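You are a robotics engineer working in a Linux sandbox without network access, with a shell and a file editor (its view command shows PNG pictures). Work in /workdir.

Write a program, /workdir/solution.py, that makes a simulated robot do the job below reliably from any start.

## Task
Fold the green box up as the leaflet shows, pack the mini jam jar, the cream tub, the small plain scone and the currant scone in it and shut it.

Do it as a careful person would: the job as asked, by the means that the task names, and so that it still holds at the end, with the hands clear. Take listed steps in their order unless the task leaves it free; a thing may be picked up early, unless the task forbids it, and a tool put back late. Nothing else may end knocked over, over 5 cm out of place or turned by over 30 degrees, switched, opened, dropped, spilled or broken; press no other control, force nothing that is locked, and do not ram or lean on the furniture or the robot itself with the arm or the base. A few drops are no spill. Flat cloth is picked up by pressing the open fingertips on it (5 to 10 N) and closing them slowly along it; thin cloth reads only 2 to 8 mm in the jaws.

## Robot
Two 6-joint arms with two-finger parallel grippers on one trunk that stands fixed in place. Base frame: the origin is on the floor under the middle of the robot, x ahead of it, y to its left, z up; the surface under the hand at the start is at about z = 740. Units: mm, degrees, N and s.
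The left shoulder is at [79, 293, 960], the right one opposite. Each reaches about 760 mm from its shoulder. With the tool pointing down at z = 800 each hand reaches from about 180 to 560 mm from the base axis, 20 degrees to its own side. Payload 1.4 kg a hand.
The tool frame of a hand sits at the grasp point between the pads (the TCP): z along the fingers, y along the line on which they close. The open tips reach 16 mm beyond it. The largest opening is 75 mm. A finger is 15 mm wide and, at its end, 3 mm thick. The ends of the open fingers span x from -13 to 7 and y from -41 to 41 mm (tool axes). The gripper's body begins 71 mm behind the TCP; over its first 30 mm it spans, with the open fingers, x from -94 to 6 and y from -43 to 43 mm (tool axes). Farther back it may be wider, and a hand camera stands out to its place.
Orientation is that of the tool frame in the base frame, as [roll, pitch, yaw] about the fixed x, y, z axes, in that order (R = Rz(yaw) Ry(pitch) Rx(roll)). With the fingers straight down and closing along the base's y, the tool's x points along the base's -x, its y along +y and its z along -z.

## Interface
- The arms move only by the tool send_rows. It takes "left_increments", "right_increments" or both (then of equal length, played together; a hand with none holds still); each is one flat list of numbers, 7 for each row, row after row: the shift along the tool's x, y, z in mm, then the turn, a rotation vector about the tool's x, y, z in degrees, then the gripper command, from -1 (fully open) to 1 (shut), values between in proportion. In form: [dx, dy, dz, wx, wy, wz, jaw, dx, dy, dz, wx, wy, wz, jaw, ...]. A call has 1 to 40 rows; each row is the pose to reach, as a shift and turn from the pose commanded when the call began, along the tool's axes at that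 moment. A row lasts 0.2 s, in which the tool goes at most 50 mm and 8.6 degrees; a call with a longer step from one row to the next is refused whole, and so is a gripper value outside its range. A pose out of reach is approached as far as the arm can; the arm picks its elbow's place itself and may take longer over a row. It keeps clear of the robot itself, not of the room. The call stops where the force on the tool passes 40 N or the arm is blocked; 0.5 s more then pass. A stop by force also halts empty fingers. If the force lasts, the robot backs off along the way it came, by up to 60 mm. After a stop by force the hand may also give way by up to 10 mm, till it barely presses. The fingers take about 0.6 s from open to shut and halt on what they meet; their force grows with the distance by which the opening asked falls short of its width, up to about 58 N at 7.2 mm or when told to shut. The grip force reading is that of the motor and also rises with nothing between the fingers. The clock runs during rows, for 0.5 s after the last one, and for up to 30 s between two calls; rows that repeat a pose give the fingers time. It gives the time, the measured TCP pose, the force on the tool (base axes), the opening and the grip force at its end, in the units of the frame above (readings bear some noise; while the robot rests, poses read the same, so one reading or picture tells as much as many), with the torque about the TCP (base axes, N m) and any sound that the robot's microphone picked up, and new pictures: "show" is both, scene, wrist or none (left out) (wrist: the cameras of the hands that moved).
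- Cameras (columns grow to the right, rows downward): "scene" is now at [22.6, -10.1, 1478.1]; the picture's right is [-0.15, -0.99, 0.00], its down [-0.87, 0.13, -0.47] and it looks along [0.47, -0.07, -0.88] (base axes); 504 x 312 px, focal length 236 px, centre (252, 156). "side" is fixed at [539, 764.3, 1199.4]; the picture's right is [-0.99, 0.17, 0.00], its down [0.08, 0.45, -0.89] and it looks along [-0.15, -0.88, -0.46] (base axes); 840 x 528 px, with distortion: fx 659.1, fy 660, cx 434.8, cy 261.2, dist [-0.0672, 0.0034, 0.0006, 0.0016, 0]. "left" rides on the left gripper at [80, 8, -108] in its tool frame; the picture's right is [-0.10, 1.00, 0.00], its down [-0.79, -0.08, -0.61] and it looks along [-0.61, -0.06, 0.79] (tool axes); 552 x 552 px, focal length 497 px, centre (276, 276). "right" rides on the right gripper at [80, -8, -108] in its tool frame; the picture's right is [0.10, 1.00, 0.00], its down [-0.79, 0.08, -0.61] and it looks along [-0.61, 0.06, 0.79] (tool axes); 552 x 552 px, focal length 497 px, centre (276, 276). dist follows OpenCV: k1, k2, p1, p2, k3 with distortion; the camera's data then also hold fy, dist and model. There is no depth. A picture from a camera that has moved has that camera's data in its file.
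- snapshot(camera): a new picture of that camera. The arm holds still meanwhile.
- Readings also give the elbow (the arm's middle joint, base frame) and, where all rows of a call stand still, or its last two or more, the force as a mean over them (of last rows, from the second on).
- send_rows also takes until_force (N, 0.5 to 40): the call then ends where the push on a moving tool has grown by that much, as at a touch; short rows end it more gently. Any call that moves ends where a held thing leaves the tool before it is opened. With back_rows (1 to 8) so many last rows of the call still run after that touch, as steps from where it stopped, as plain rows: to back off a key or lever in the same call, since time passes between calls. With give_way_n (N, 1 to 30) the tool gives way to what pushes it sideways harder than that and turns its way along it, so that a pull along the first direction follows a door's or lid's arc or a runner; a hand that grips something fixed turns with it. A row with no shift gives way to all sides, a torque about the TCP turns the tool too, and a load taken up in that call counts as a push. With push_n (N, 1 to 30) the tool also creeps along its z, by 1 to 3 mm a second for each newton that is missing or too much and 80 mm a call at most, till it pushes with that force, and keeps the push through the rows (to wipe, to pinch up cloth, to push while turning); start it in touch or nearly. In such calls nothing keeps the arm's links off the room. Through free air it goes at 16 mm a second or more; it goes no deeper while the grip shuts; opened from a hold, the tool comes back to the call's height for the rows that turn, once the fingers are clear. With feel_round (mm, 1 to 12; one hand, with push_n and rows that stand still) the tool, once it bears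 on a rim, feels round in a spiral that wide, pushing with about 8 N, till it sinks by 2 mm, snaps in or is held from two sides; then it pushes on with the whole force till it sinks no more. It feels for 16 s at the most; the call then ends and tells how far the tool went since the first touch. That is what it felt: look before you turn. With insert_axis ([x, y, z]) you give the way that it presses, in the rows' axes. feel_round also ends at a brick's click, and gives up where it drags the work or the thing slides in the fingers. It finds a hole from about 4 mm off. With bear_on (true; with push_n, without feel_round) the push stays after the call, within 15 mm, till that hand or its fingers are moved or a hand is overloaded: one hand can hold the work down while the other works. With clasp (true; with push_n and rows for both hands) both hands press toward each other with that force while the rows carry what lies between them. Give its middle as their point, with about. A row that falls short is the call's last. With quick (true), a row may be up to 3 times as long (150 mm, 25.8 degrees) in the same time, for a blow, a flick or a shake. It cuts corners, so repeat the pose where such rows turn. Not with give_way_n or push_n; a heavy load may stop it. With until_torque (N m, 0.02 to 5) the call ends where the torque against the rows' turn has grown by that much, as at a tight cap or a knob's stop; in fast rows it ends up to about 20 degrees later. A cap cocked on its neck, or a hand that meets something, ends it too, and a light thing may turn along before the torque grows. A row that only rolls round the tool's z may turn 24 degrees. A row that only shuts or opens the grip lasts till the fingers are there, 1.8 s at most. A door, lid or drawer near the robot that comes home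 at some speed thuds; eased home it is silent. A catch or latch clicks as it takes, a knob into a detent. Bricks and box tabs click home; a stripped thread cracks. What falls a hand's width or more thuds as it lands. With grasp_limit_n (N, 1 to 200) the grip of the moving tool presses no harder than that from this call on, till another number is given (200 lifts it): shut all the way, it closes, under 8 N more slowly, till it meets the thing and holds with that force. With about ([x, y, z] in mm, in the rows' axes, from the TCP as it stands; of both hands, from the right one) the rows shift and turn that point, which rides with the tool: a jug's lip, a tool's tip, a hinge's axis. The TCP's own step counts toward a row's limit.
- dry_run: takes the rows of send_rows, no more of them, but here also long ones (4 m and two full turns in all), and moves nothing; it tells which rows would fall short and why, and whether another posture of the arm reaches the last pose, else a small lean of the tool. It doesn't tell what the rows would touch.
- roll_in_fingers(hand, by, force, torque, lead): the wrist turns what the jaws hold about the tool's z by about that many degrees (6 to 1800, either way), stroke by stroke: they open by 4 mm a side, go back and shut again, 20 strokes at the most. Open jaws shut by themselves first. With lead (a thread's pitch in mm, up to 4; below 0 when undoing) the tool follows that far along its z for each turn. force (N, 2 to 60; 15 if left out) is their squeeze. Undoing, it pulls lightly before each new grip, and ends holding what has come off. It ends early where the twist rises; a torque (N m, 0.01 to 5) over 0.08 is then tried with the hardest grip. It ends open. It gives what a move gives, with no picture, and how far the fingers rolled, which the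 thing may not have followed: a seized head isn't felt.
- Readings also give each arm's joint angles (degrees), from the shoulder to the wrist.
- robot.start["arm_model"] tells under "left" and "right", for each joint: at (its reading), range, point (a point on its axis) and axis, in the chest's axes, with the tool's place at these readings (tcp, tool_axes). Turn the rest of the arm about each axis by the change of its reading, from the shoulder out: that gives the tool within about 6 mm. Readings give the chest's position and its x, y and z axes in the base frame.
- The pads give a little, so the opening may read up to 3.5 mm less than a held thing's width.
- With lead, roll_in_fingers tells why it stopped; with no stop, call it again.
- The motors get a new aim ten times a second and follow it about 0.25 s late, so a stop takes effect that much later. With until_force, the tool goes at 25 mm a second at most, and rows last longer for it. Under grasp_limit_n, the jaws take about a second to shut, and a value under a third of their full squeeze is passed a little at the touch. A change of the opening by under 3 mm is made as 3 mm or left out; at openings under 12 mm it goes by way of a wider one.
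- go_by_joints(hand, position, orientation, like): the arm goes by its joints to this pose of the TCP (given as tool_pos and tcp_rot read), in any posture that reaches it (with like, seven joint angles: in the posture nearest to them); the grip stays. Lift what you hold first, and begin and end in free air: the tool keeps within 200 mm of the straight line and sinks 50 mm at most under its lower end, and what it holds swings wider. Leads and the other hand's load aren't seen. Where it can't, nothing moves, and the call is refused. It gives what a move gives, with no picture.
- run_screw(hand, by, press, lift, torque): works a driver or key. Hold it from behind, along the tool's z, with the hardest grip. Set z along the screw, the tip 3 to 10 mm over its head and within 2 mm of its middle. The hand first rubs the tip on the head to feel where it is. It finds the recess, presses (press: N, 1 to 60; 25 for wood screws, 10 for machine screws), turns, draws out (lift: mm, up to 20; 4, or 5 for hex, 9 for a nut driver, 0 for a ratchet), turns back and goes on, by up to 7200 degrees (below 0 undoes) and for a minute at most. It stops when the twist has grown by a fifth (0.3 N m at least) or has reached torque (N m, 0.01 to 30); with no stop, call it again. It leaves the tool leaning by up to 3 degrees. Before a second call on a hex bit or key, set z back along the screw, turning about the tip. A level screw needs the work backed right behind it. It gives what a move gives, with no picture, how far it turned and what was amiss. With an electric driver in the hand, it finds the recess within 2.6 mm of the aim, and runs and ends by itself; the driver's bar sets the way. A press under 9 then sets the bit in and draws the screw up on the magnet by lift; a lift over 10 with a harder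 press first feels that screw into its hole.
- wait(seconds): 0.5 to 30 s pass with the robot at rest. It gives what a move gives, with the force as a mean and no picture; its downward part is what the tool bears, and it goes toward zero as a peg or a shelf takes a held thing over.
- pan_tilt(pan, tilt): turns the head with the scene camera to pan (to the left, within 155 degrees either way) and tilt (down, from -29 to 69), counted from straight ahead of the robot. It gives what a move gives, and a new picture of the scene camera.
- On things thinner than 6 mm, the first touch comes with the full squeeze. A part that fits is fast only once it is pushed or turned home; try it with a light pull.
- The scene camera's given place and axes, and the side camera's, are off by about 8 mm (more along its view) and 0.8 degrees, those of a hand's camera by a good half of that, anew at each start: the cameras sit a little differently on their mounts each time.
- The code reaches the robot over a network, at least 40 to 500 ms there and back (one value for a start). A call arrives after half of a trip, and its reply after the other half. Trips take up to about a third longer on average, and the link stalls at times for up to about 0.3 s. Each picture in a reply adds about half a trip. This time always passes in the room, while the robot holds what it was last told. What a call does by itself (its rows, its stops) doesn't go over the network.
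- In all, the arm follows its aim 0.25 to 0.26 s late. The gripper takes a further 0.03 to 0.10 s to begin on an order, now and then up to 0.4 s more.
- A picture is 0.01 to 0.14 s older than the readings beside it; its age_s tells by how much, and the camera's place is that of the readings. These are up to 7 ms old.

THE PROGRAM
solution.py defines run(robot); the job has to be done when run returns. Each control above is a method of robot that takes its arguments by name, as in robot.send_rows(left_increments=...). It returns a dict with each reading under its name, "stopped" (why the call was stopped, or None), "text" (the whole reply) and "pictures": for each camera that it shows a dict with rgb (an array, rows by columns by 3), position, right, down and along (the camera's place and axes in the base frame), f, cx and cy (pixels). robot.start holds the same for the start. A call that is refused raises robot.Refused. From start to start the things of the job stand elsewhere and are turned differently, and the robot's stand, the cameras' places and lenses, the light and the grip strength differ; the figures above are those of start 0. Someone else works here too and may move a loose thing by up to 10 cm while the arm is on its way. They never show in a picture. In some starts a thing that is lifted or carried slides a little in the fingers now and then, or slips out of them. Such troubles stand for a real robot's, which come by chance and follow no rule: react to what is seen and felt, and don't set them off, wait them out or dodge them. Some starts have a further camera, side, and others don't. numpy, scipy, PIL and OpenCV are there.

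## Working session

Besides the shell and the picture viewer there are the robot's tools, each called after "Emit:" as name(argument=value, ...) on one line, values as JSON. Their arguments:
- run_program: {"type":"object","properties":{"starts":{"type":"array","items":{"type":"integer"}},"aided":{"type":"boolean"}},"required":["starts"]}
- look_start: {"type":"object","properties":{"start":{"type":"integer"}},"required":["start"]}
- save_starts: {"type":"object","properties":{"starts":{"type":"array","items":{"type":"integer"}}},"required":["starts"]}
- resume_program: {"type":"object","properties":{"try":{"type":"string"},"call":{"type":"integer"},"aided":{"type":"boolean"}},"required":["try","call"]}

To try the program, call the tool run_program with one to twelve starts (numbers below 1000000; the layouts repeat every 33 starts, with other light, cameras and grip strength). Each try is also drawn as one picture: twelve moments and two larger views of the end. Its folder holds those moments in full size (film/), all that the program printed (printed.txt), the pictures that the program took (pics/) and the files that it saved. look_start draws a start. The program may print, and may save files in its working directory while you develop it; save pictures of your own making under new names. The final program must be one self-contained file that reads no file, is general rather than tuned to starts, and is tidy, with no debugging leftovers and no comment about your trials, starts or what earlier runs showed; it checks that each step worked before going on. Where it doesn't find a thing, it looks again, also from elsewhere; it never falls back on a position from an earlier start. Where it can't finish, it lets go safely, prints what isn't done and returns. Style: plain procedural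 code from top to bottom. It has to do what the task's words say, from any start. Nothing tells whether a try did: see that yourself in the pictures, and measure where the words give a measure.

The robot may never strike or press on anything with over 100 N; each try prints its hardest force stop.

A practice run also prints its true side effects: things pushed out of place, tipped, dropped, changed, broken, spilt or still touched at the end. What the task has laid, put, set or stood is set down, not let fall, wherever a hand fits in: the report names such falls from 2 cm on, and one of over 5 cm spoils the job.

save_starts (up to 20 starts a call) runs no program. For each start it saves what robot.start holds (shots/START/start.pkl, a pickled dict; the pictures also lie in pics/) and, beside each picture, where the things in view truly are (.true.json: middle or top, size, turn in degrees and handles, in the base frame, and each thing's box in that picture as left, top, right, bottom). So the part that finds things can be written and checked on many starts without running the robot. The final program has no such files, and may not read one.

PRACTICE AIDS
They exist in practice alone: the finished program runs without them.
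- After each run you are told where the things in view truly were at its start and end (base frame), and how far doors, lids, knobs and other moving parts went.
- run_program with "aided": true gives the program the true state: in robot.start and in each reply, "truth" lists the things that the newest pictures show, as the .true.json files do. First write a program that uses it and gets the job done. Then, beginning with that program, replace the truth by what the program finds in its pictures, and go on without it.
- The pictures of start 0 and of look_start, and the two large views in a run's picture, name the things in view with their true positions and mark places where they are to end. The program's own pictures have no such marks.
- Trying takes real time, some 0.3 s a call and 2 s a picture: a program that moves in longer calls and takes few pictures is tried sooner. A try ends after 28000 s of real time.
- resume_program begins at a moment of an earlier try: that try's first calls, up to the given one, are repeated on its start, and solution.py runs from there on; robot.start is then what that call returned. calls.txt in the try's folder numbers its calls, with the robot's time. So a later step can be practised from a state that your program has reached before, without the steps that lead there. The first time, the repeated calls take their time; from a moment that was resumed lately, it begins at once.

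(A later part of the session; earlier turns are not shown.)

```bash
cd /workdir && cat src/f_carry.py
```

```text
# ---------------------------------------------------------------- going about and looking

HEAD_TILT = 58


def eased(hand, p):
    """The pose, leant toward the hand's shoulder as far as its reach asks."""
    way = S.arm[hand].links[0][:2] - p[:2]
    for extra in range(0, 60, 5):
        leant = p.copy()
        leant[4:6] += extra * way / np.linalg.norm(way)
        if reaches(hand, leant, margin=6):
            return leant
    return p


def route(hand, p, height):
    """Poses that lead up to a height, across, and down to a pose."""
    start, end = (changed(q, z=max(q[2], height)) for q in (here(hand), p))
    count = int(np.linalg.norm(end[:3] - start[:3]) / 80) + 2
    return [eased(hand, q) for q in np.linspace(start, end, count)] + [p]


def travel(hand, p, height=175):
    """Go to a pose by way of a height, and once more, higher up, if something is in the way."""
    for extra in (0, 60):
        went = move(hand, *route(hand, p, height + extra), step=40, spin=7, again=False)
        if went or np.linalg.norm(tip(hand) - p[:3]) < 20:
            return
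    raise Failed(f"the {hand} hand's way is barred")


def rest_pose(hand):
    return pose(SIDE[hand] * 415, 280, 280, 0, (0, -30), 75)


def rest(*hands):
    """Take hands out of the head camera's view of the table."""
    hands = [hand for hand in hands or HANDS if np.linalg.norm((here(hand) - rest_pose(hand))[:3]) > 30]
    if hands:
        move_both({hand: route(hand, rest_pose(hand), 175) for hand in hands}, step=40, spin=7, again=False)
    for hand in hands:
        if S.arm[hand].unsure:
            travel(hand, rest_pose(hand))
            jump(hand, rest_pose(hand))


def viewpoint(hand, target, height, yaw, lean=(0, 0), sight=(-78, 0, 124)):
    """A pose, with the fingertips at a height, from which a hand's camera sees a point."""
    way, best = S.arm[hand].links[0][:2] - target[:2], None
    for extra in range(0, 55, 5):
        p = pose(*target, yaw, lean + extra * way / np.linalg.norm(way), 75)
        axes = tool_pose(p)[1]
        ray = axes @ sight
        eye = target + ray * (height - target[2] + (axes @ (78, 0, -124))[2]) / ray[2]
        p[:3] = eye + axes @ (-78, 0, 124)
        joints, margin = joints_for(hand, p)
        if ray[2] < -30 and margin > 7:
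            best = p
            if joints[2] > 50:
                break
    return best


def look(*cameras):
    """Correct the estimate by new pictures. Returns the last one that fitted, if any."""
    fitted = None
    for camera in cameras:
        shot = take(camera)
        if camera != "scene" and not S.arm[camera].mounted:
            fit_fingertips(shot)
        fitted = shot if fit_box(shot) else fitted
    compare()  #DEV
    return fitted


def look_from(hand, point, height, yaw, lean=(0, 0), over=130):
    """Look at a point of the box with a hand's camera. The yaw is for the right hand."""
    s = SIDE[hand]
    p = viewpoint(hand, on_box(pose(*point))[:3], height, s * yaw, np.multiply(lean, (s, 1)))
    if p is None:
        return None
    travel(hand, p, max(over, height))
    return look(hand)


def locate_blank():
    """Find the flat blank with the head camera."""
    rest()
    for _ in range(3):
        shot = take("scene")
        score, box = find_blank(shot)
        if score > 0.5:
            expect(BOX, box, [8, 8, 2], afresh=True)
            fit_box(shot)
            S.x[BOX.stop - 1] = wrap(S.x[BOX][2])
            compare()  #DEV
            return shot
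    raise Failed("the flat box is not to be seen")


def calibrate():
    """Learn the arms' errors from pictures of the flat blank in several postures."""
    views = ((0, 20, 150, 0, (0, 0)), (60, -25, 110, 70, (0, 0)), (110, 15, 100, 0, (20, -10)),
             (0, -35, 90, 100, (0, -15)), (80, 105, 100, -30, (10, -25)))
    for hand, s in SIDE.items():
        for _ in range(3):
            locate_blank()
            seen = [look_from(hand, (*turned((s * x, y), -S.x[BOX][2]) + (0, 45), 0), height, yaw, lean)
                    for x, y, height, yaw, lean in views]
            if sum(shot is not None for shot in seen) > 1:
                break
        else:
            raise Failed(f"the {hand} hand's camera does not find the box")


# ---------------------------------------------------------------- picking and placing

TIPS_UP = 12


def square(middle, half, cell):
    steps = np.arange(-half, half + cell, cell)
    return middle + np.stack(np.meshgrid(steps, steps), -1)


def spot_all(shot, places, names):
    """Note where the named things stand. Returns the names of those that did not show plainly."""
    missing = []
    for kind in KINDS:
        wanted = [name for name in names if THINGS[name] == kind]
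        before = [S.things[name] for name in wanted if name in S.things]
        others = [S.things[name] for name in S.things if THINGS[name] == kind and name not in wanted]
        found = spot_things(shot, kind, places, 0.44, before) if wanted else []
        found = [p for p in found if all(np.linalg.norm(p - q) > 35 for q in others)][:len(wanted)]
        while found:
            name, k = min(((name, k) for name in wanted for k in range(len(found))),
                          key=lambda pair: np.linalg.norm(S.things.get(pair[0], 0) - found[pair[1]]))
            S.things[name] = found.pop(k)
            wanted.remove(name)
        missing += wanted
    log("spotted", {n: S.things[n].round() for n in names if n not in missing}, missing)  #DEV
    return missing


def search_view(hand, place):
    """A pose from which a hand's camera looks down on a place from high above everything, if there is one."""
    out = place - S.arm[hand].links[0][:2]
    p = viewpoint(hand, np.r_[place, 30], 265, np.degrees(np.arctan2(-out[0], out[1])), sight=(-45, 0, 124))
    return p if p is not None and crowding(hand, p, None) < 1 else None


def find_things(names):
    """Find things with the head camera. The hands' cameras look for those that do not show: where they
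    last were, where the head sees something like them, and then all over the table."""
    rest()
    shot = take("scene")
    missing = spot_all(shot, TABLE, names)
    hints = [S.things[name] for name in missing if name in S.things]
    hints += [p for name in missing for p in spot_things(shot, THINGS[name], TABLE, 0.15)
              if all(np.linalg.norm(p - q) > 35 for q in S.things.values())]
    for place in hints + [np.array([x, y]) for x in (-520, -320, -110, 110, 320, 480) for y in (280, 440, 600)]:
        hand = "left" if place[0] < 0 else "right"
        view = search_view(hand, place) if missing else None
        if view is not None:
            rest(OTHER[hand])
            travel(hand, view, 280)
            missing = spot_all(take(hand), square(place, 240, 3), missing)
    if missing:
        raise Failed(f"the {missing[0]} is not to be seen")
    rest()


def spot_closely(hand, name, span):
    """Where a thing stands by a hand's camera, within a span of where it is thought to be."""
    found = spot_things(take(hand), THINGS[name], square(S.things[name], span + 75, 1.5), 0.3, shyness=0.3)
    others = [S.things[other] for other in S.things if other != name]
    found = [p for p in found if abs(p - S.things[name]).max() < span
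             and all(np.linalg.norm(p - q) > 25 for q in others)]
    log("close", name, [p - S.things[name] for p in found], found)  #DEV
    return found[0] if found else None


def grasp_pose(place, yaw, lean, gap=75, z=TIPS_UP):
    """Jaws round an upright thing, the hand leaning toward its camera, which stays off the table."""
    ahead = turned((0, np.interp(lean, (0, 21, 47, 51), (-4.6, 0, 5.8, 1))), yaw)
    return pose(*place + ahead, z + 2.2 * max(lean - 47, 0), yaw, turned((0, -lean), yaw), gap)


def crowding(hand, p, name):
    """By how many mm a hand in a pose comes too near to anything but the named thing."""
    joints, margin = joints_for(hand, p)
    if margin < 5 or not reaches(hand, changed(p, (0, 0, 50))):
        return np.inf
    spheres = body_spheres(hand, joints, p[6])
    centres, radii = spheres[:-7, :3], spheres[:-7, 3]
    if platform_room(spheres) < 12 or (spheres[:, 0] + spheres[:, 3]).max() > S.table_end - 15:
        return np.inf
    gaps = [np.hypot(np.maximum(room(S.air_room, centres), 0), np.maximum(centres[:, 2] - 145, 0)) - 12]
    gaps += [np.hypot(np.maximum(np.linalg.norm(centres[:, :2] - place, axis=1) - 26, 0),
                      np.maximum(centres[:, 2] - 42, 0)) - 6
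             for other, place in S.things.items() if other != name]
    if crease("back") > 45:
        local = np.c_[turned(spheres[:, :2] - S.x[BOX][:2], -S.x[BOX][2]), spheres[:, 2]]
        for middle, half in (((0, 0, 0), (110, 65, 70)), ((0, 65, 0), (150, 8, 250))):
            gaps.append(np.linalg.norm(np.maximum(abs(local - middle) - half, 0), axis=1) - 8)
    return sum(max((spheres[:len(gap), 3] - gap).max(), 0) for gap in gaps)


def best_grasp(name, place, hands, leans):
    """Cost, hand, yaw and lean of the best way to hold a thing at a place."""
    options = []
    for hand in hands:
        out = place - S.arm[hand].links[0][:2]
        heading = np.degrees(np.arctan2(-out[0], out[1]))
        options += [(crowding(hand, grasp_pose(place, heading + twist, lean), name) + abs(twist) / 20
                     + abs(lean - 22) / 15 + 4 * max(lean - 47, 0) + np.linalg.norm(out) / 200, hand, heading + twist, lean)
                    for twist in (0, 20, -20, 45, -45, 70, -70, 90, -90) for lean in leans]
    return min(options)


def holds(hand):
    return 22 < S.reply[hand + "_finger_gap"] < 66


def set_jaws(hand, gap, **options):
    move(hand, *[changed(here(hand), gap=gap)] * 6, **options)


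def grip(hand, name, p):
    """Go down round a thing, if it is still there, and lift it. Returns whether it came along."""
    travel(hand, changed(p, z=58), 100)
    if spot_closely(hand, name, 14) is None:
        return False
    move(hand, p, step=12)
    if tip(hand)[2] < p[2] + 8:
        set_jaws(hand, 0, grasp_limit_n=KINDS[THINGS[name]][3])
        state(hand, "closed " + name)  #DEV
        move(hand, changed(p, z=58, gap=0), step=12)
        if holds(hand):
            S.held = hand, name, p
            return True
    set_jaws(hand, 75, grasp_limit_n=200)
    return False


def pick(name, hands, leans):
    """Take a thing up, looking for it anew if it has gone. Returns the hand and its lean, or None
    if these hands and leans do not get at it."""
    for _ in range(7):
        cost, hand, yaw, lean = best_grasp(name, S.things[name], hands, leans)
        log("grasp", name, round(cost, 1), hand, round(yaw), lean)  #DEV
        if np.isinf(cost):
            return None
        rest(OTHER[hand])
        view = viewpoint(hand, np.r_[S.things[name], 30], 150, yaw, sight=(-45, 0, 124))
        travel(hand, grasp_pose(S.things[name], yaw, lean, z=62) if view is None else view)
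        place = spot_closely(hand, name, 60)
        if place is not None:
            S.things[name], p = place, grasp_pose(place, yaw, lean)
            if crowding(hand, p, name) > cost + 5:
                continue
            if grip(hand, name, p):
                return hand, lean
        find_things([name])
    raise Failed(f"the {name} could not be picked up")


def bring(hand, *poses, step=22):
    """Take the held thing through poses. Returns whether it is still in the jaws."""
    if holds(hand):
        move(hand, *[changed(p, gap=0) for p in poses], step=step, spin=5)
    return holds(hand)


def carry(hand, name, p):
    """Carry the held thing to above a pose, no higher than need be."""
    for height in (66, 100, 160):
        poses = route(hand, changed(p, z=height), height)
        if all(crowding(hand, changed(q, gap=50), name) < 8 for q in poses[1:-2]):
            break
    return bring(hand, *poses)


def set_down(hand, name, *poses):
    """Lower the held thing through poses and open the jaws. Returns whether it came along."""
    bring(hand, *poses[:-1], changed(poses[-1], 12 * Z), step=12)
    arrived = bring(hand, changed(poses[-1], -Z), step=4)
    state(hand, "put " + name)  #DEV
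    set_jaws(hand, 2 * KINDS[THINGS[name]][0] + 10, grasp_limit_n=200)
    S.held = None
    move(hand, eased(hand, changed(here(hand), z=max(here(hand)[2], 60))), step=20)
    return arrived


# ---------------------------------------------------------------- making room

OUTLINE = EDGE_POINT[EDGE_CUT][::3, :2]
# Where leaning grippers come low while they fold: half width, and from and to in y.
WORK_ZONES = ((395, -100, 110), (330, -175, 215), (200, -260, 500))
# For each stage of the folding: whether the lid still lies low, the box's least and best distance
# from the robot, and the discs about it (x, y, radius) that have to be free.
STAGES = {"sides": (False, 368, 388, ((-315, 20, 90), (315, 20, 90), (147, 110, 10), (87, 130, 10), (0, 130, 10))),
          "left ears": (True, 388, 388, ((-270, 110, 45),)),
          "first ear": (True, 290, 400, ((200, 145, 10), (250, 155, 10), (320, 135, 8))),
          "front wall": (True, 395, 400, ())}


def blank_crowding(box, margin):
    """How badly the flat blank fits at a place."""
    points = turned(OUTLINE, box[2]) + box[:2]
    return (np.sum(np.maximum(margin - room(S.air_room, points), 0) ** 2)
            + np.sum(np.maximum(PLATFORM_Y - points[:, 1], 0) ** 2))


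def choose_sites():
    """A place for each stage of the folding. They differ only as far as a cramped table asks."""
    S.sites, last = {}, 0
    for stage, (lid_low, nearest, best, discs) in STAGES.items():
        def cost(site):
            lack = [max(radius - room(S.air_room, site[:2] + (x, y)), 0) for x, y, radius in discs]
            return (lid_low * blank_crowding(site, 28) + 8 * np.sum(np.square(lack))
                    + 0.1 * (site[0] - last) ** 2 + 0.5 * (site[1] - best) ** 2)

        S.sites[stage] = min((np.array([x, y, 0.0]) for x in range(-240, 101, 5)
                              for y in range(best, nearest - 1, -5)), key=cost)
        last = S.sites[stage][0]


def next_stage(box, site):
    """Where to drag the blank next on its way to a site."""
    def rubbing(step, margin):
        return sum(blank_crowding(box + step * share, margin) for share in (0.5, 1, (1, 1, 0.5), (0.6, 0.6, 1)))

    way = np.r_[site[:2] - box[:2], wrap(site[2] - box[2])]
    stages = max(np.linalg.norm(way[:2]) / 60, abs(way[2]) / 16)
    if stages < 0.35 or stages < 1 and rubbing(way, 15) < 30:
        return box + way
    way /= max(np.ceil(stages), 2)
    shifts = [np.array([x, y, 0]) for x in range(-48, 49, 12) for y in range(-48, 49, 12)]
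    return box + way + min(shifts, key=lambda shift: shift @ shift + rubbing(way + shift, 32))


def in_the_way(site, margin):
    """The cells of the table's map that the blank crosses on its way to a site or that the folding needs."""
    box, cells = S.x[BOX], on_blank(TABLE, S.x[BOX], margin + 30)
    for _ in range(14):
        box = next_stage(box, site)
        cells |= on_blank(TABLE, box, margin + 35)
    for stage, (lid_low, *_) in STAGES.items():
        x, y = (TABLE - S.sites[stage][:2]).transpose(2, 0, 1)
        for half, near, far in WORK_ZONES[lid_low:]:
            cells |= (abs(x) < half + margin) & (y > near - margin) & (y < far + margin)
    return cells


def parking_place(name, barred, hand, lean):
    """Cost and pose of the nearest free place to which a hand with this lean can bring a thing."""
    places = TABLE[::3, ::3].reshape(-1, 2)
    costs = np.linalg.norm(places - S.things[name], axis=1) / 20 + 1000 * barred[::3, ::3].ravel()
    costs += 5 * np.maximum(50 - room(S.floor_room, places), 0) + np.maximum(100 - room(S.air_room, places), 0)
    span = np.linalg.norm(places - S.arm[hand].links[0][:2], axis=1)
    costs += np.maximum(span - 455 - 4.5 * lean, 0) + np.maximum(span - 540, 0) / 10 + np.maximum(340 - places[:, 1], 0)
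    for other in S.things.keys() - {name}:
        costs += 3 * np.maximum(110 - np.linalg.norm(places - S.things[other], axis=1), 0)
    options = [(best_grasp(name, places[k], [hand], [lean]), k) for k in np.argsort(costs)[:40:8]]
    (cost, _, yaw, _), k = min(options, key=lambda option: option[0][0] + costs[option[1]])
    return cost + costs[k], places[k], grasp_pose(places[k], yaw, lean)


def park(name, barred):
    """Move a thing out of the barred cells of the table's map."""
    for _ in range(5):
        grasps = [best_grasp(name, S.things[name], [hand], [lean])
                  for hand in HANDS for lean in (5, 14, 22, 32, 42, 47, 51)]
        plans = [(cost + parking_place(name, barred, hand, lean)[0], hand, lean)
                 for cost, hand, _, lean in grasps if cost < min(grasps)[0] + 12]
        if not plans:
            raise Failed(f"the {name} is out of reach")
        cost, hand, lean = min(plans)
        if pick(name, [hand], [lean]):
            _, place, p = parking_place(name, barred, hand, lean)
            log("park", name, place, round(cost), lean)  #DEV
            carry(hand, name, p)
            if set_down(hand, name, p):
                S.things[name] = place
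                return
            find_things([name])
    raise Failed(f"the {name} could not be moved")


def clear_site(site):
    """Move the things that are in the way of the folding."""
    for _ in range(8):
        find_things(THINGS)
        needed = in_the_way(site, 0)
        names = [name for name in THINGS if room(1.0 * needed, S.things[name]) > 0.5]
        if not names:
            return
        name = min(names, key=lambda n: best_grasp(n, S.things[n], HANDS, (22, 42))[0])
        park(name, in_the_way(site, 18))
    raise Failed("there is no room to fold the box")


def stroke(hand, a, b):
    """Poses at either end of a pressing fingertip's way between two points, or None where it has no room."""
    s = SIDE[hand]
    for yaw, out, ahead in ((0, 25, 0), (0, 20, -25), (90, 0, -25), (90, 0, 15)):
        ends = [eased(hand, pose(*q, 3, s * yaw, (s * out, ahead))) for q in (a, b)]
        if all(q[1] > S.table_front + 25 and crowding(hand, q, None) < 12
               and platform_room(hand_spheres(hand, changed(q, (0, -25, -35)))) > 10 for q in ends):
            return ends
    return None


def drag(goal):
    """Slide the blank with a pressing fingertip of each hand. It follows them only in part, and turns
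    with them only if they are far apart."""
    box = S.x[BOX].copy()
    first, last = box - 0.2 * (goal - box), box + (goal - box) * (1.05, 1.05, 1.4)
    ways = [[turned(spot, q[2]) + q[:2] for q in (first, last)]
            for spot in ((-165, 0), (165, 0), (0, 195), (0, -65), (-60, 70), (60, 70))]
    pairs = [(left, right) for left in ways for right in ways if min(right[k][0] - left[k][0] for k in (0, 1)) > 60]
    for left, right in sorted(pairs, key=lambda pair: -np.linalg.norm(pair[0][0] - pair[1][0])):
        pair = {"left": stroke("left", *left), "right": stroke("right", *right)}
        if all(pair.values()) and all(hands_apart(a, b) > 15 for a, b in zip(*pair.values())):
            break
    else:
        raise Failed("the hands do not reach the flat box")
    log("pair", [q[0][:6].round() for q in pair.values()])  #DEV
    move_both({hand: route(hand, changed(a, z=12), 120) for hand, (a, b) in pair.items()}, step=35, spin=7)
    move_both({hand: [a, changed(a, push=-7 * Z)] for hand, (a, b) in pair.items()}, step=8)
    pull = {hand: 3.5 * (b - a)[:3] / max(np.linalg.norm((b - a)[:3]), 10) - 7 * Z for hand, (a, b) in pair.items()}
    count = int(max(np.linalg.norm((b - a)[:3]) for a, b in pair.values()) / 9) + 2
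    move_both({hand: [changed(q, push=pull[hand]) for q in np.linspace(a, b, count)] + [changed(b, push=-7 * Z)]
               for hand, (a, b) in pair.items()}, step=12)
    move_both({hand: [b, changed(b, z=40)] for hand, (a, b) in pair.items()}, step=15)
    log("dragged", box, "->", goal)  #DEV


def bring_blank(site):
    """Drag the blank to the site, with its lid away from the robot."""
    for attempt in range(22):
        locate_blank()
        slack = 1 + attempt // 8
        if np.linalg.norm(S.x[BOX][:2] - site[:2]) < 9 * slack and abs(S.x[BOX][2]) < 3 * slack:
            return
        clear_site(site)
        drag(next_stage(S.x[BOX], site))
    raise Failed("the flat box could not be slid into place")


def get_ready():
    """Look round, learn the arms' errors, and lay the blank out with room about it."""
    for hand in HANDS:
        jump(hand, rest_pose(hand))
    call("pan_tilt", pan=0, tilt=HEAD_TILT)
    calibrate()
    shot = locate_blank()
    spot_all(shot, TABLE, THINGS)
    map_room(shot)
    find_things(THINGS)
    map_room(shot)
    choose_sites()
    site = S.sites["first ear"]
    log("site", S.sites)  #DEV
    save("cal")  #DEV
    bring_blank(site)
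    calibrate()
    bring_blank(site)
    clear_site(site)
```

```bash
cd /workdir && cat src/c_move.py && cat dev/sim.py && cat dev/mk_maps.py && cat tools/x.sh
```

```text
# ---------------------------------------------------------------- moving

def pose(x, y, z, yaw=0, lean=(0, 0), gap=0, finger=0, push=(0, 0, 0), bear=0):
    """A hand's pose. At yaw 0 its camera is toward the robot and its jaws close along x; lean tips
    its body toward x and y. The place is that of the middle between the fingertips, or with finger
    1 or -1 that of the inner edge of the fingertip that is on the right or left at yaw 0.
    push is the force in N with which that point is to bear on what it meets there, or with bear the
    point that lies so far up the fingers."""
    return np.array([x, y, z, yaw, *lean, gap, finger, *push, bear], float)


def pose_of(point, axes, gap=0, finger=0, push=(0, 0, 0), bear=0):
    """The pose with the tool's axes as given."""
    up = -axes[:, 2]
    lean = up[:2] * np.degrees(np.arccos(min(up[2], 1))) / max(np.linalg.norm(up[:2]), 1e-9)
    level = turn([lean[1], -lean[0], 0]) @ axes
    yaw = np.degrees(np.arctan2(level[0, 0], -level[1, 0]))
    return pose(*point, yaw, lean, gap, finger, push, bear)


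def changed(p, shift=(0, 0, 0), z=None, gap=None, push=(0, 0, 0)):
    p = p.copy()
    p[:3] += shift
    p[8:11] = push
    p[2], p[6] = p[2] if z is None else z, p[6] if gap is None else gap
    return p


def on_box(p):
    """A pose given in the box frame, in the table frame."""
    x, y, yaw = S.x[BOX]
    return np.r_[turned(p[:2], yaw) + (x, y), p[2], p[3] + yaw, turned(p[4:6], yaw), p[6:8],
                 turned(p[8:10], yaw), p[10:]]


def to_box(point):
    return np.r_[turned(point[:2] - S.x[BOX][:2], -S.x[BOX][2]), point[2:3]]


def tip_offset(p):
    return np.array([2, -p[7] * p[6] / 2, 16])


def tool_pose(p):
    axes = turn([-p[5], p[4], 0]) @ turn(Z * p[3]) @ FINGERS_DOWN
    return p[:3] - axes @ tip_offset(p), axes


def tip(hand):
    """Where the point of the hand that its last pose named has truly got to."""
    place, axes = true_pose(hand)
    return place + axes @ tip_offset(S.arm[hand].goal)


def joints_for(hand, p, near=None):
    if near is None:
        out = p[:2] - S.arm[hand].links[0][:2]
        heading = -SIDE[hand] * np.degrees(np.arctan2(out[0], out[1]))
        near = np.array([heading, 30, 90, 60, 90, 0.0])
        near[5] = heading - SIDE[hand] * p[3]
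    return solve_joints(hand, *tool_pose(p), near, arm_errors(hand))


def nearest_joints(hand, p, near):
    """Joint angles for a pose. Where their limits do not allow it, the tool's turn gives way."""
    joints, margin = joints_for(hand, p, near)
    if margin > 3:
        return joints
    low, high = S.arm[hand].limits.T + [[3], [-3]]
    joints, axes = np.clip(near, low, high), tool_pose(p)[1]
    for _ in range(30):
        place, got_axes, points, joint_axes, _ = chain(hand, joints, arm_errors(hand))
        place = place + got_axes @ tip_offset(p)
        miss = np.r_[p[:3] - place, 0.3 * turn_vector(axes @ got_axes.T), np.zeros(6)]
        slope = np.r_[np.radians(np.cross(joint_axes, place - points)).T, 0.3 * joint_axes.T, 0.1 * np.eye(6)]
        step = lsq_linear(slope, miss, (np.maximum(low - joints, -10), np.minimum(high - joints, 10)), "bvls").x
        joints = joints + step
        if abs(step).max() < 0.03:
            break
    note_bend(hand, p, miss)  #DEV
    if np.linalg.norm(miss[:3]) > 6:
        raise Failed(f"the {hand} hand does not reach {p[:3].round()}")
    return joints


def reaches(hand, *poses, margin=4):
    return all(joints_for(hand, p)[1] > margin for p in poses)


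def hand_spheres(hand, p):
    return body_spheres(hand, joints_for(hand, p)[0], p[6])


def hands_apart(left, right):
    """How near the two arms come to each other in these poses."""
    a, b = hand_spheres("left", left), hand_spheres("right", right)
    return (np.linalg.norm(a[:, None, :3] - b[:, :3], axis=2) - a[:, 3:] - b[:, 3]).min()


def call(name, **arguments):
    reply = getattr(S.robot, name)(**arguments)
    S.calls += 1  #DEV
    note_truth(reply)  #DEV
    if "left_tool_pos" in reply:
        S.reply = reply
    return reply


def jump(hand, p):
    """Go by the joints through free air. This also fixes the pose that later rows start from."""
    arm = S.arm[hand]
    joints = joints_for(hand, p)[0]
    place, axes = chain(hand, joints)[:2]
    angles = Rotation.from_matrix(TABLE_AXES.T @ axes).as_euler("xyz", degrees=True)
    call("go_by_joints", hand=hand, position=(TABLE_AXES.T @ place + TABLE_ORIGIN).tolist(),
         orientation=angles.tolist(), like=np.insert(joints, 2, 0).tolist())
    arm.way = np.sign(joints - arm.joints)
    arm.command, arm.joints, arm.goal, arm.unsure = (place, axes), joints, changed(p, gap=arm.goal[6]), False


def plan_rows(hand, poses, step, spin):
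    """Rows along straight lines through the poses, led so as to make up for the joints' friction.
    Fast ones slow down at the end, or the soft arm would swing."""
    arm = S.arm[hand]
    here, joints, way, rows = arm.goal, arm.joints, arm.way, []
    for number, there in enumerate(poses):
        (a, a_axes), (b, b_axes) = tool_pose(here), tool_pose(there)
        swing = np.linalg.norm(turn_vector(b_axes @ a_axes.T))
        length = np.linalg.norm(b - a) + 2.5 * np.linalg.norm(there[8:11] - here[8:11])
        count = int(max(length / step, max(swing, abs(there[3] - here[3])) / spin)) + 1
        slowing = number == len(poses) - 1 and length > 30 and step > 19
        for share in 1 - np.linspace(1, 0, count * (1 + slowing) + 1)[1:] ** (1 + slowing):
            p = here + (there - here) * share
            solved = nearest_joints(hand, p, joints)
            points, axes = chain(hand, solved, arm_errors(hand))[2:4]
            levers = p[:3] - p[11] * tool_pose(p)[1][:, 2] - points
            solved = solved + np.degrees(np.cross(axes, levers) @ p[8:11] / STIFFNESS)
            solved = np.clip(solved, arm.limits[:, 0] + 1.5, arm.limits[:, 1] - 1.5)
            way, joints = np.clip(way + (solved - joints) / 0.1, -1, 1), solved
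            command = chain(hand, joints + SERVO_BIAS + (FRICTION_LAG + BACKLASH) * way)[:2]
            last = rows[-1][0] if rows else arm.command
            shift, swing = command[0] - last[0], turn_vector(command[1] @ last[1].T)
            parts = int(max(np.linalg.norm(shift) / 49, np.linalg.norm(swing) / 8.5)) + 1
            rows += [((last[0] + shift * i / parts, turn(swing * i / parts) @ last[1]), p, joints, way, number)
                     for i in range(1, parts + 1)]
        here = there
        note_room(hand, there)  #DEV
    return rows


def move_both(paths, step=30, spin=6, again=True, **options):
    """Play a path for each named hand. If a bump stops the robot, go on once more, slowly.
    Returns whether the paths were played to their ends."""
    plans = {hand: plan_rows(hand, poses, step, spin) for hand, poses in paths.items()}
    total = max(map(len, plans.values()))
    for first in range(0, total, 40):
        arguments = {}
        for hand, rows in plans.items():
            arm, numbers = S.arm[hand], []
            place, axes = arm.command
            for k in range(first, min(first + 40, total)):
                arm.command, arm.goal, arm.joints, arm.way, _ = rows[min(k, len(rows) - 1)]
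                numbers += [*(arm.command[0] - place) @ axes, *turn_vector(axes.T @ arm.command[1]),
                            np.clip(1 - arm.goal[6] / 37.5, -1, 1)]
            arguments[hand + "_increments"] = [float(n) for n in numbers]
        reply = call("send_rows", **arguments, **options)
        early = re.search(r"(stopped in|as far as the arm can:) row (\d+)", reply["text"])
        if early or reply["stopped"]:
            log("STOP", where(), reply["stopped"], [l for l in reply["text"].split("\n") if "short" in l])  #DEV
            rest_of = {}
            for hand, rows in plans.items():
                arm, row = S.arm[hand], rows[min(first + int(early[2]) if early else total, len(rows)) - 1]
                arm.command, arm.goal, arm.joints, arm.way, number = row
                arm.unsure, rest_of[hand] = True, paths[hand][number:]
            if reply["stopped"]:
                recover(plans)
            return bool(reply["stopped"]) and again and move_both(rest_of, step / 2, spin, False, **options)
    note_move(plans)  #DEV
    return True


def recover(moving):
    """A stop makes both arms forget what they were told. A hand that held still takes up its push again."""
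    goals = {hand: here(hand) for hand in HANDS}
    for hand in HANDS:
        take_stock(hand)
        S.arm[hand].unsure = True
    for hand, p in goals.items():
        if hand not in moving and p[8:11].any():
            move(hand, p, step=8, again=False)


def move(hand, *poses, **options):
    return move_both({hand: poses}, **options)


def give(hand):
    """The matrix of how many mm the point of the hand yields for each newton."""
    points, axes = chain(hand, S.arm[hand].joints)[2:4]
    levers = np.cross(axes, here(hand)[:3] - points)
    return levers.T @ (levers / STIFFNESS[:, None])


def steer(hand, poses, most=4):
    """Go through poses against a load, adding to their push what it takes to get there.
    Returns False where something holds the hand back."""
    extra = np.zeros(3)
    for p in poses:
        for _ in range(3):
            move(hand, changed(p, push=p[8:11] + extra), step=8)
            lag = p[:3] - tip(hand)
            state(hand, (p[8:11].round(1), extra.round(1))); peek("", hand)  #DEV
            extra = np.clip(extra + 0.6 * np.linalg.solve(give(hand) + np.eye(3), lag), -most, most)
            if np.linalg.norm(lag) < 4.5:
                break
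        if np.linalg.norm(lag) > 21:
            return False
    return True


def sweep(hand, pose_at, angle, end, force, rise=0.05, most=9, stride=13):
    """Push a panel round from one angle to another. The arm is soft, so it is told both the place
    and the push, which grows by the rise for each degree and by what the hand still lags.
    Returns the last push."""
    for _ in range(int((end - angle) / stride) + 6):
        goal = min(angle + stride, end)
        p, way = pose_at(goal), (pose_at(goal + 0.5) - pose_at(goal - 0.5))[:3]
        pace = np.linalg.norm(way)
        way, force = way / pace, min(force + rise * (goal - angle), most)
        if not move(hand, changed(p, push=p[8:11] + way * force), step=14):
            break
        lag = (p[:3] - tip(hand)) @ way
        log("sweep", round(goal), "lag", round(lag, 1), "force", round(force, 1), to_box(tip(hand)))  #DEV
        angle = goal - lag / pace
        if angle > end - 3 or (goal, force) == (end, most):
            break
        force = np.clip(force + 0.7 * lag / (way @ give(hand) @ way), 0, most)
    return force


def take_stock(hand):
    """Take the pose that the arm reads for the one it was last told."""
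    arm = S.arm[hand]
    place, axes = true_pose(hand)
    arm.goal = pose_of(place + axes @ tip_offset(arm.goal), axes, *arm.goal[6:8])
    arm.command, arm.joints = read_pose(hand), read_joints(hand)


def here(hand):
    return S.arm[hand].goal.copy()


def set_up(robot):
    S.robot, S.reply = robot, robot.start
    S.calls = 0  #DEV
    S.x = np.zeros(SIZE)
    S.cov = np.diag(np.r_[ARM_SPREAD, ARM_SPREAD, [8] * 3, [0.8] * 3, np.zeros(SIZE - 70)] ** 2)
    S.arm = {hand: make_arm(hand) for hand in HANDS}
    S.things, S.packed, S.held = {}, [], None
    for hand, arm in S.arm.items():
        arm.goal = pose(0, 0, 0, gap=75)
        take_stock(hand)
        place, axes = read_pose(hand)
        eye, view = given_camera(S.reply["pictures"][hand])
        arm.mount = ((eye - place) @ axes, axes.T @ view)


"""kinematic stand-in: sim.py [ready|all] layouts... ; oracle vision, checks clearances of every row"""
import sys; sys.path.insert(0,'/workdir/dev')
import pickle,types,traceback,os,time
os.environ['OMP_NUM_THREADS']=os.environ['OPENBLAS_NUM_THREADS']='1'
import numpy as np, core as C, world
from core import *
L=pickle.load(open('/workdir/dev/layouts.pkl','rb'))
MAPS=pickle.load(open('/workdir/dev/maps.pkl','rb')); LEAF=pickle.load(open('/workdir/dev/leaf.pkl','rb'))
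EYE=np.array([10,22,738.]); W=types.SimpleNamespace(); VERB=os.environ.get('V')
SKIP={'where','bend','plan_rows','move','move_both','<dictcomp>','<listcomp>','<genexpr>','plan','flag','check','nearest_joints','note_bend','<lambda>'}
def where():
    f=[f.name for f in traceback.extract_stack() if f.name not in SKIP]; return '/'.join(f[-2:])
def flag(kind,v,extra=''):
    k=(kind,where())
    if k not in W.flags or v<W.flags[k][0]: W.flags[k]=(round(v),extra)
def leaf_gap(P): return np.minimum(easel(P,W.leaf),easel(P,np.array([W.stand[0]-505,W.stand[1]+165,0.])))
def easel(P,q):
    l=np.c_[turned(P[:,:2]-q[:2],-q[2]),P[:,2]]; f=np.c_[l[:,0],l[:,1]*sin(32.5)+l[:,2]*cos(32.5),l[:,1]*cos(32.5)-l[:,2]*sin(32.5)]
    d=lambda p,hi: np.linalg.norm(np.maximum(np.maximum(-p,p-hi),0),axis=1)-np.maximum(np.minimum(p,hi-p)[:,:2].min(1),0)*(np.maximum(-p,p-hi)[:,2]<1)
    return np.minimum(d(l,np.array([420,190,3])),d(f,np.array([420,297,3])))
_map=C.map_room
def map_room(shot):
    _map(shot); S.__dict__.update(MAPS.get(W.k,{}))
def call(name,**kw):
    S.calls+=1; W.rows+=len(kw.get('left_increments',kw.get('right_increments',[])))//7
    for h in HANDS:
        g=S.arm[h].goal[6]
        if g<1:
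            near=[n for n,p in W.things.items() if np.linalg.norm(p-S.arm[h].goal[:2])<20 and S.arm[h].goal[2]<25]
            if near and W.gap[h]>50: W.held[h]=near[0]
        else: W.held[h]=None
        if W.held[h]: W.things[W.held[h]]=S.arm[h].goal[:2].copy()
        W.gap[h]=g; S.reply[h+'_finger_gap']=45 if W.held[h] else max(g,2)
    S.reply['heard']='click'
    return dict(stopped=None,text='',pictures={'scene':None})
_plan=C.plan_rows
def plan(hand,poses,step,spin):
    rows=_plan(hand,poses,step,spin); o=OTHER[hand]; so=body_spheres(o,S.arm[o].joints,S.arm[o].goal[6]); w=where()
    both=w.endswith(('rest','drag')); cloud=panel_cloud(S.x)[::3] if w.endswith(('travel','rest','bring')) and crease('back')>5 else None
    for r in rows[::2]+rows[-1:]:
        p=r[1]; sp=body_spheres(hand,r[2],45 if W.held[hand] else p[6]); at=p[:6].round().tolist()
        if W.held[hand]: sp=np.r_[[[*p[:2],p[2]+9,24]],sp]
        v=platform_room(sp)
        if v<8: flag('platform',v,at)
        v=clear_arms(sp,so)
        if v<10 and not both: flag('arms',v,at)
        for n,(lo,hi) in W.boxes.items():
            v=(np.linalg.norm(np.maximum(np.maximum(lo-sp[:,:3],sp[:,:3]-hi),0),axis=1)-sp[:,3]).min()
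            if v<(15 if n=='wall' else 6): flag(n.split()[0],v,(n,at))
        v=(leaf_gap(sp)-sp[:,3]).min()
        if v<10: flag('leaflet',v,at)
        for n,q in W.things.items():
            if n==W.held[hand] or np.linalg.norm(q-p[:2])<30 and ('pick' in w or 'set_' in w or 'pack_next' in w): continue
            v=(np.hypot(np.maximum(np.linalg.norm(sp[:,:2]-q,axis=1)-25,0),np.maximum(sp[:,2]-42,0))-sp[:,3]).min()
            if v<3 and n not in S.packed: flag('thing',v,(n,q.round().tolist(),at))
        if cloud is not None and np.linalg.norm(p[:3]-poses[-1][:3])>25 and np.linalg.norm(p[:3]-S.arm[hand].goal[:3])>25:
            v=(np.linalg.norm(sp[:-7,None,:3]-cloud,axis=2)-sp[:-7,3:]).min()
            if v<3: flag('card',v,(to_box(p[:3]).round().tolist()))
    if crease('back')>5 or crease('right back ear')>50:
        c=panel_cloud(S.x); v=leaf_gap(c).min()
        if v<12: flag('box-leaflet',v,S.x[BOX].round().tolist())
    return rows
def bend(h,p,miss):
    b=np.linalg.norm(miss[3:6])/0.3
    if b>2 and not where().endswith(('travel','rest')) or b>25: flag('bend',-b,(h,p[:6].round().tolist()))
def plan_view(shot,places,z):
    w=world.wood(W.stand,EYE,places); return types.SimpleNamespace(wood=w,seen=np.ones_like(w),card=np.zeros_like(w))
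def take(*a,**k): return types.SimpleNamespace(eye=EYE)
def locate_blank(): C.rest(); W.box[2]=wrap(W.box[2]); S.x[BOX]=W.box; return take()
def find_things(names): C.rest(); S.things.update({n:W.things[n]+W.rng.normal(0,3,2) for n in names})
_drag=C.drag
def drag(goal):
    _drag(goal); new=W.box+(goal-S.x[BOX])*W.rng.uniform(0.7,1.2,2)[[0,0,1]]+W.rng.normal(0,1,3)*(3,3,1); W.drags+=1
    for t in np.linspace(0,1,5):
        b=W.box+(new-W.box)*t; pts=turned(OUTLINE,b[2])+b[:2]
        for n,q in W.things.items():
            v=np.linalg.norm(pts-q,axis=1).min()-25
            if v<3: flag('blank-thing',v,n)
        v=leaf_gap(np.c_[pts,0*pts[:,0]+1.5]).min()
        if v<8 and t>0: flag('blank-leaflet',v,b.round().tolist())
        for n,(lo,hi) in W.boxes.items():
            v=np.linalg.norm(np.maximum(np.maximum(lo[:2]-pts,pts-hi[:2]),0),axis=1).min()
            if v<5 and t>0 and lo[2]==0: flag('blank-'+n.split()[0],v,b.round().tolist())

    W.box=new
_park=C.park
def park(name,barred): W.parks+=1; _park(name,barred)
def study(shots,scans=()):
    if crease('right back ear')==10: S.x[CREASE['right back ear']]=11
def log(*a):
    if VERB: print(*a)
    if a[0]=='site': W.site=[tuple(v[:2].astype(int).tolist()) for v in a[1].values()]
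    if a[0]=='strokes': W.site.append(a[1])
    if a[0]=='pair' and np.linalg.norm((a[1][0]-a[1][1])[:2])<230: flag('pair',np.linalg.norm((a[1][0]-a[1][1])[:2]),(W.box.round(),a[1]))
C.__dict__.update(map_room=map_room,call=call,plan_rows=plan,note_bend=bend,plan_view=plan_view,take=take,locate_blank=locate_blank,find_things=find_things,drag=drag,park=park,study=study,log=log,
    look=lambda *c:True,spot_closely=lambda h,n,*a:W.things[n].copy(),tip=lambda h:S.arm[h].goal[:3],state=lambda *a:0,peek=lambda *a:0,save=lambda n:0,note_move=lambda p:0,note_room=lambda *a:0,compare=lambda *a:0,
    filled=lambda slot:(C.rest(),True)[1],note_failure=lambda:0)
def start(k,seed=0):
    st=dict(pickle.load(open(f'/workdir/shots/{k%33}/start.pkl','rb'))); set_up(types.SimpleNamespace(start=st)); l=L[k%33]; W.rng=np.random.default_rng(k*100+seed)
    for h in HANDS: S.x[ARM[h]:ARM[h]+6]=W.rng.normal(0,1,6)*(.3,.3,.3,1.3,1.5,2.5)+(0,0,0,-2.5,0,0)
    W.stand,W.box,W.things=l['stand'],l['box'].astype(float),{n:p.astype(float) for n,p in l['things'].items()}
    W.boxes={n:(np.array(a),np.array(b)) for n,(a,b) in world.boxes(W.stand).items() if 'leaf' not in n}; W.k=k%33; W.leaf=LEAF.get(k%33,np.array([200,640,0.])); W.flags={}; W.held=dict.fromkeys(HANDS); W.gap=dict.fromkeys(HANDS,75); W.drags=W.parks=W.rows=0; W.site=None
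def show(k,err=''):
    print(k,'site',W.site,'drags',W.drags,'parks',W.parks,'rows',W.rows,'calls',S.calls,err)
    for (kind,w),(v,e) in W.flags.items(): print('   ',kind,w,v,str(e).replace('.0',''))
def one(k,mode):
    start(k); err=''
    try:
        C.get_ready()
        if mode=='all': C.fold_box(); C.pack(); C.shut()
    except Failed as e: err=f'FAILED {e} '+'/'.join(f.name for f in traceback.extract_tb(sys.exc_info()[2])[1:] if f.name not in SKIP)
    if VERB: print({n:p.round() for n,p in W.things.items()})
    show(k,err); sys.stdout.flush()
if __name__=='__main__':
    import multiprocessing as M
    ks=[int(a) for a in sys.argv[2:]] or range(33)
    with M.Pool(2) as P: P.starmap(one,[(k,sys.argv[1]) for k in ks],1)
"""obstacle maps of all layouts by the present map_room, from the recorded head pictures"""
import sys,glob,json,pickle; sys.path.insert(0,'/workdir/dev')
from core import *
import core
offline(); C={}; M={}; ims=[]
for f in sorted(glob.glob('/workdir/runs/*/cal.pkl')):
    d=pickle.load(open(f,'rb'))
    if 'table_end' in d: C[int(f.split('start')[1].split('/')[0])%33]=f
for k,f in sorted(C.items()):
    S.__dict__.update(pickle.load(open(f,'rb'))); d=f[:-7]; j=json.load(open(d+'pics/004_scene.json')); j['rgb']=cv2.imread(d+'pics/004_scene.png')[...,::-1]
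    core.link_angles=lambda h:S.arm[h].joints
    s=take('scene',j); map_room(s); M[k]={n:getattr(S,n) for n in ('air_room','floor_room','table_front','table_end')}
    px=project(s,np.dstack([TABLE,0*TABLE[...,0]])).astype(np.float32); im=cv2.remap(s.rgb[...,::-1].copy(),px[...,0],px[...,1],1)
    im[S.floor_room==0]//=2; im[S.air_room<0,2]=200; im=im[::-1].copy(); cv2.putText(im,str(k),(5,15),0,.5,(0,255,255)); ims.append(im)
pickle.dump(M,open('/workdir/dev/maps.pkl','wb'))
ims+=[0*ims[0]]*(-len(ims)%5)
cv2.imwrite('/workdir/view/a.png',np.vstack([np.hstack(ims[i:i+5]) for i in range(0,len(ims),5)]))
#!/bin/bash
# x.sh [exp.py] : build dev solution (src + dev hooks + optional experiment that redefines run)
cd /workdir; python3 tools/build.py dev $1
```

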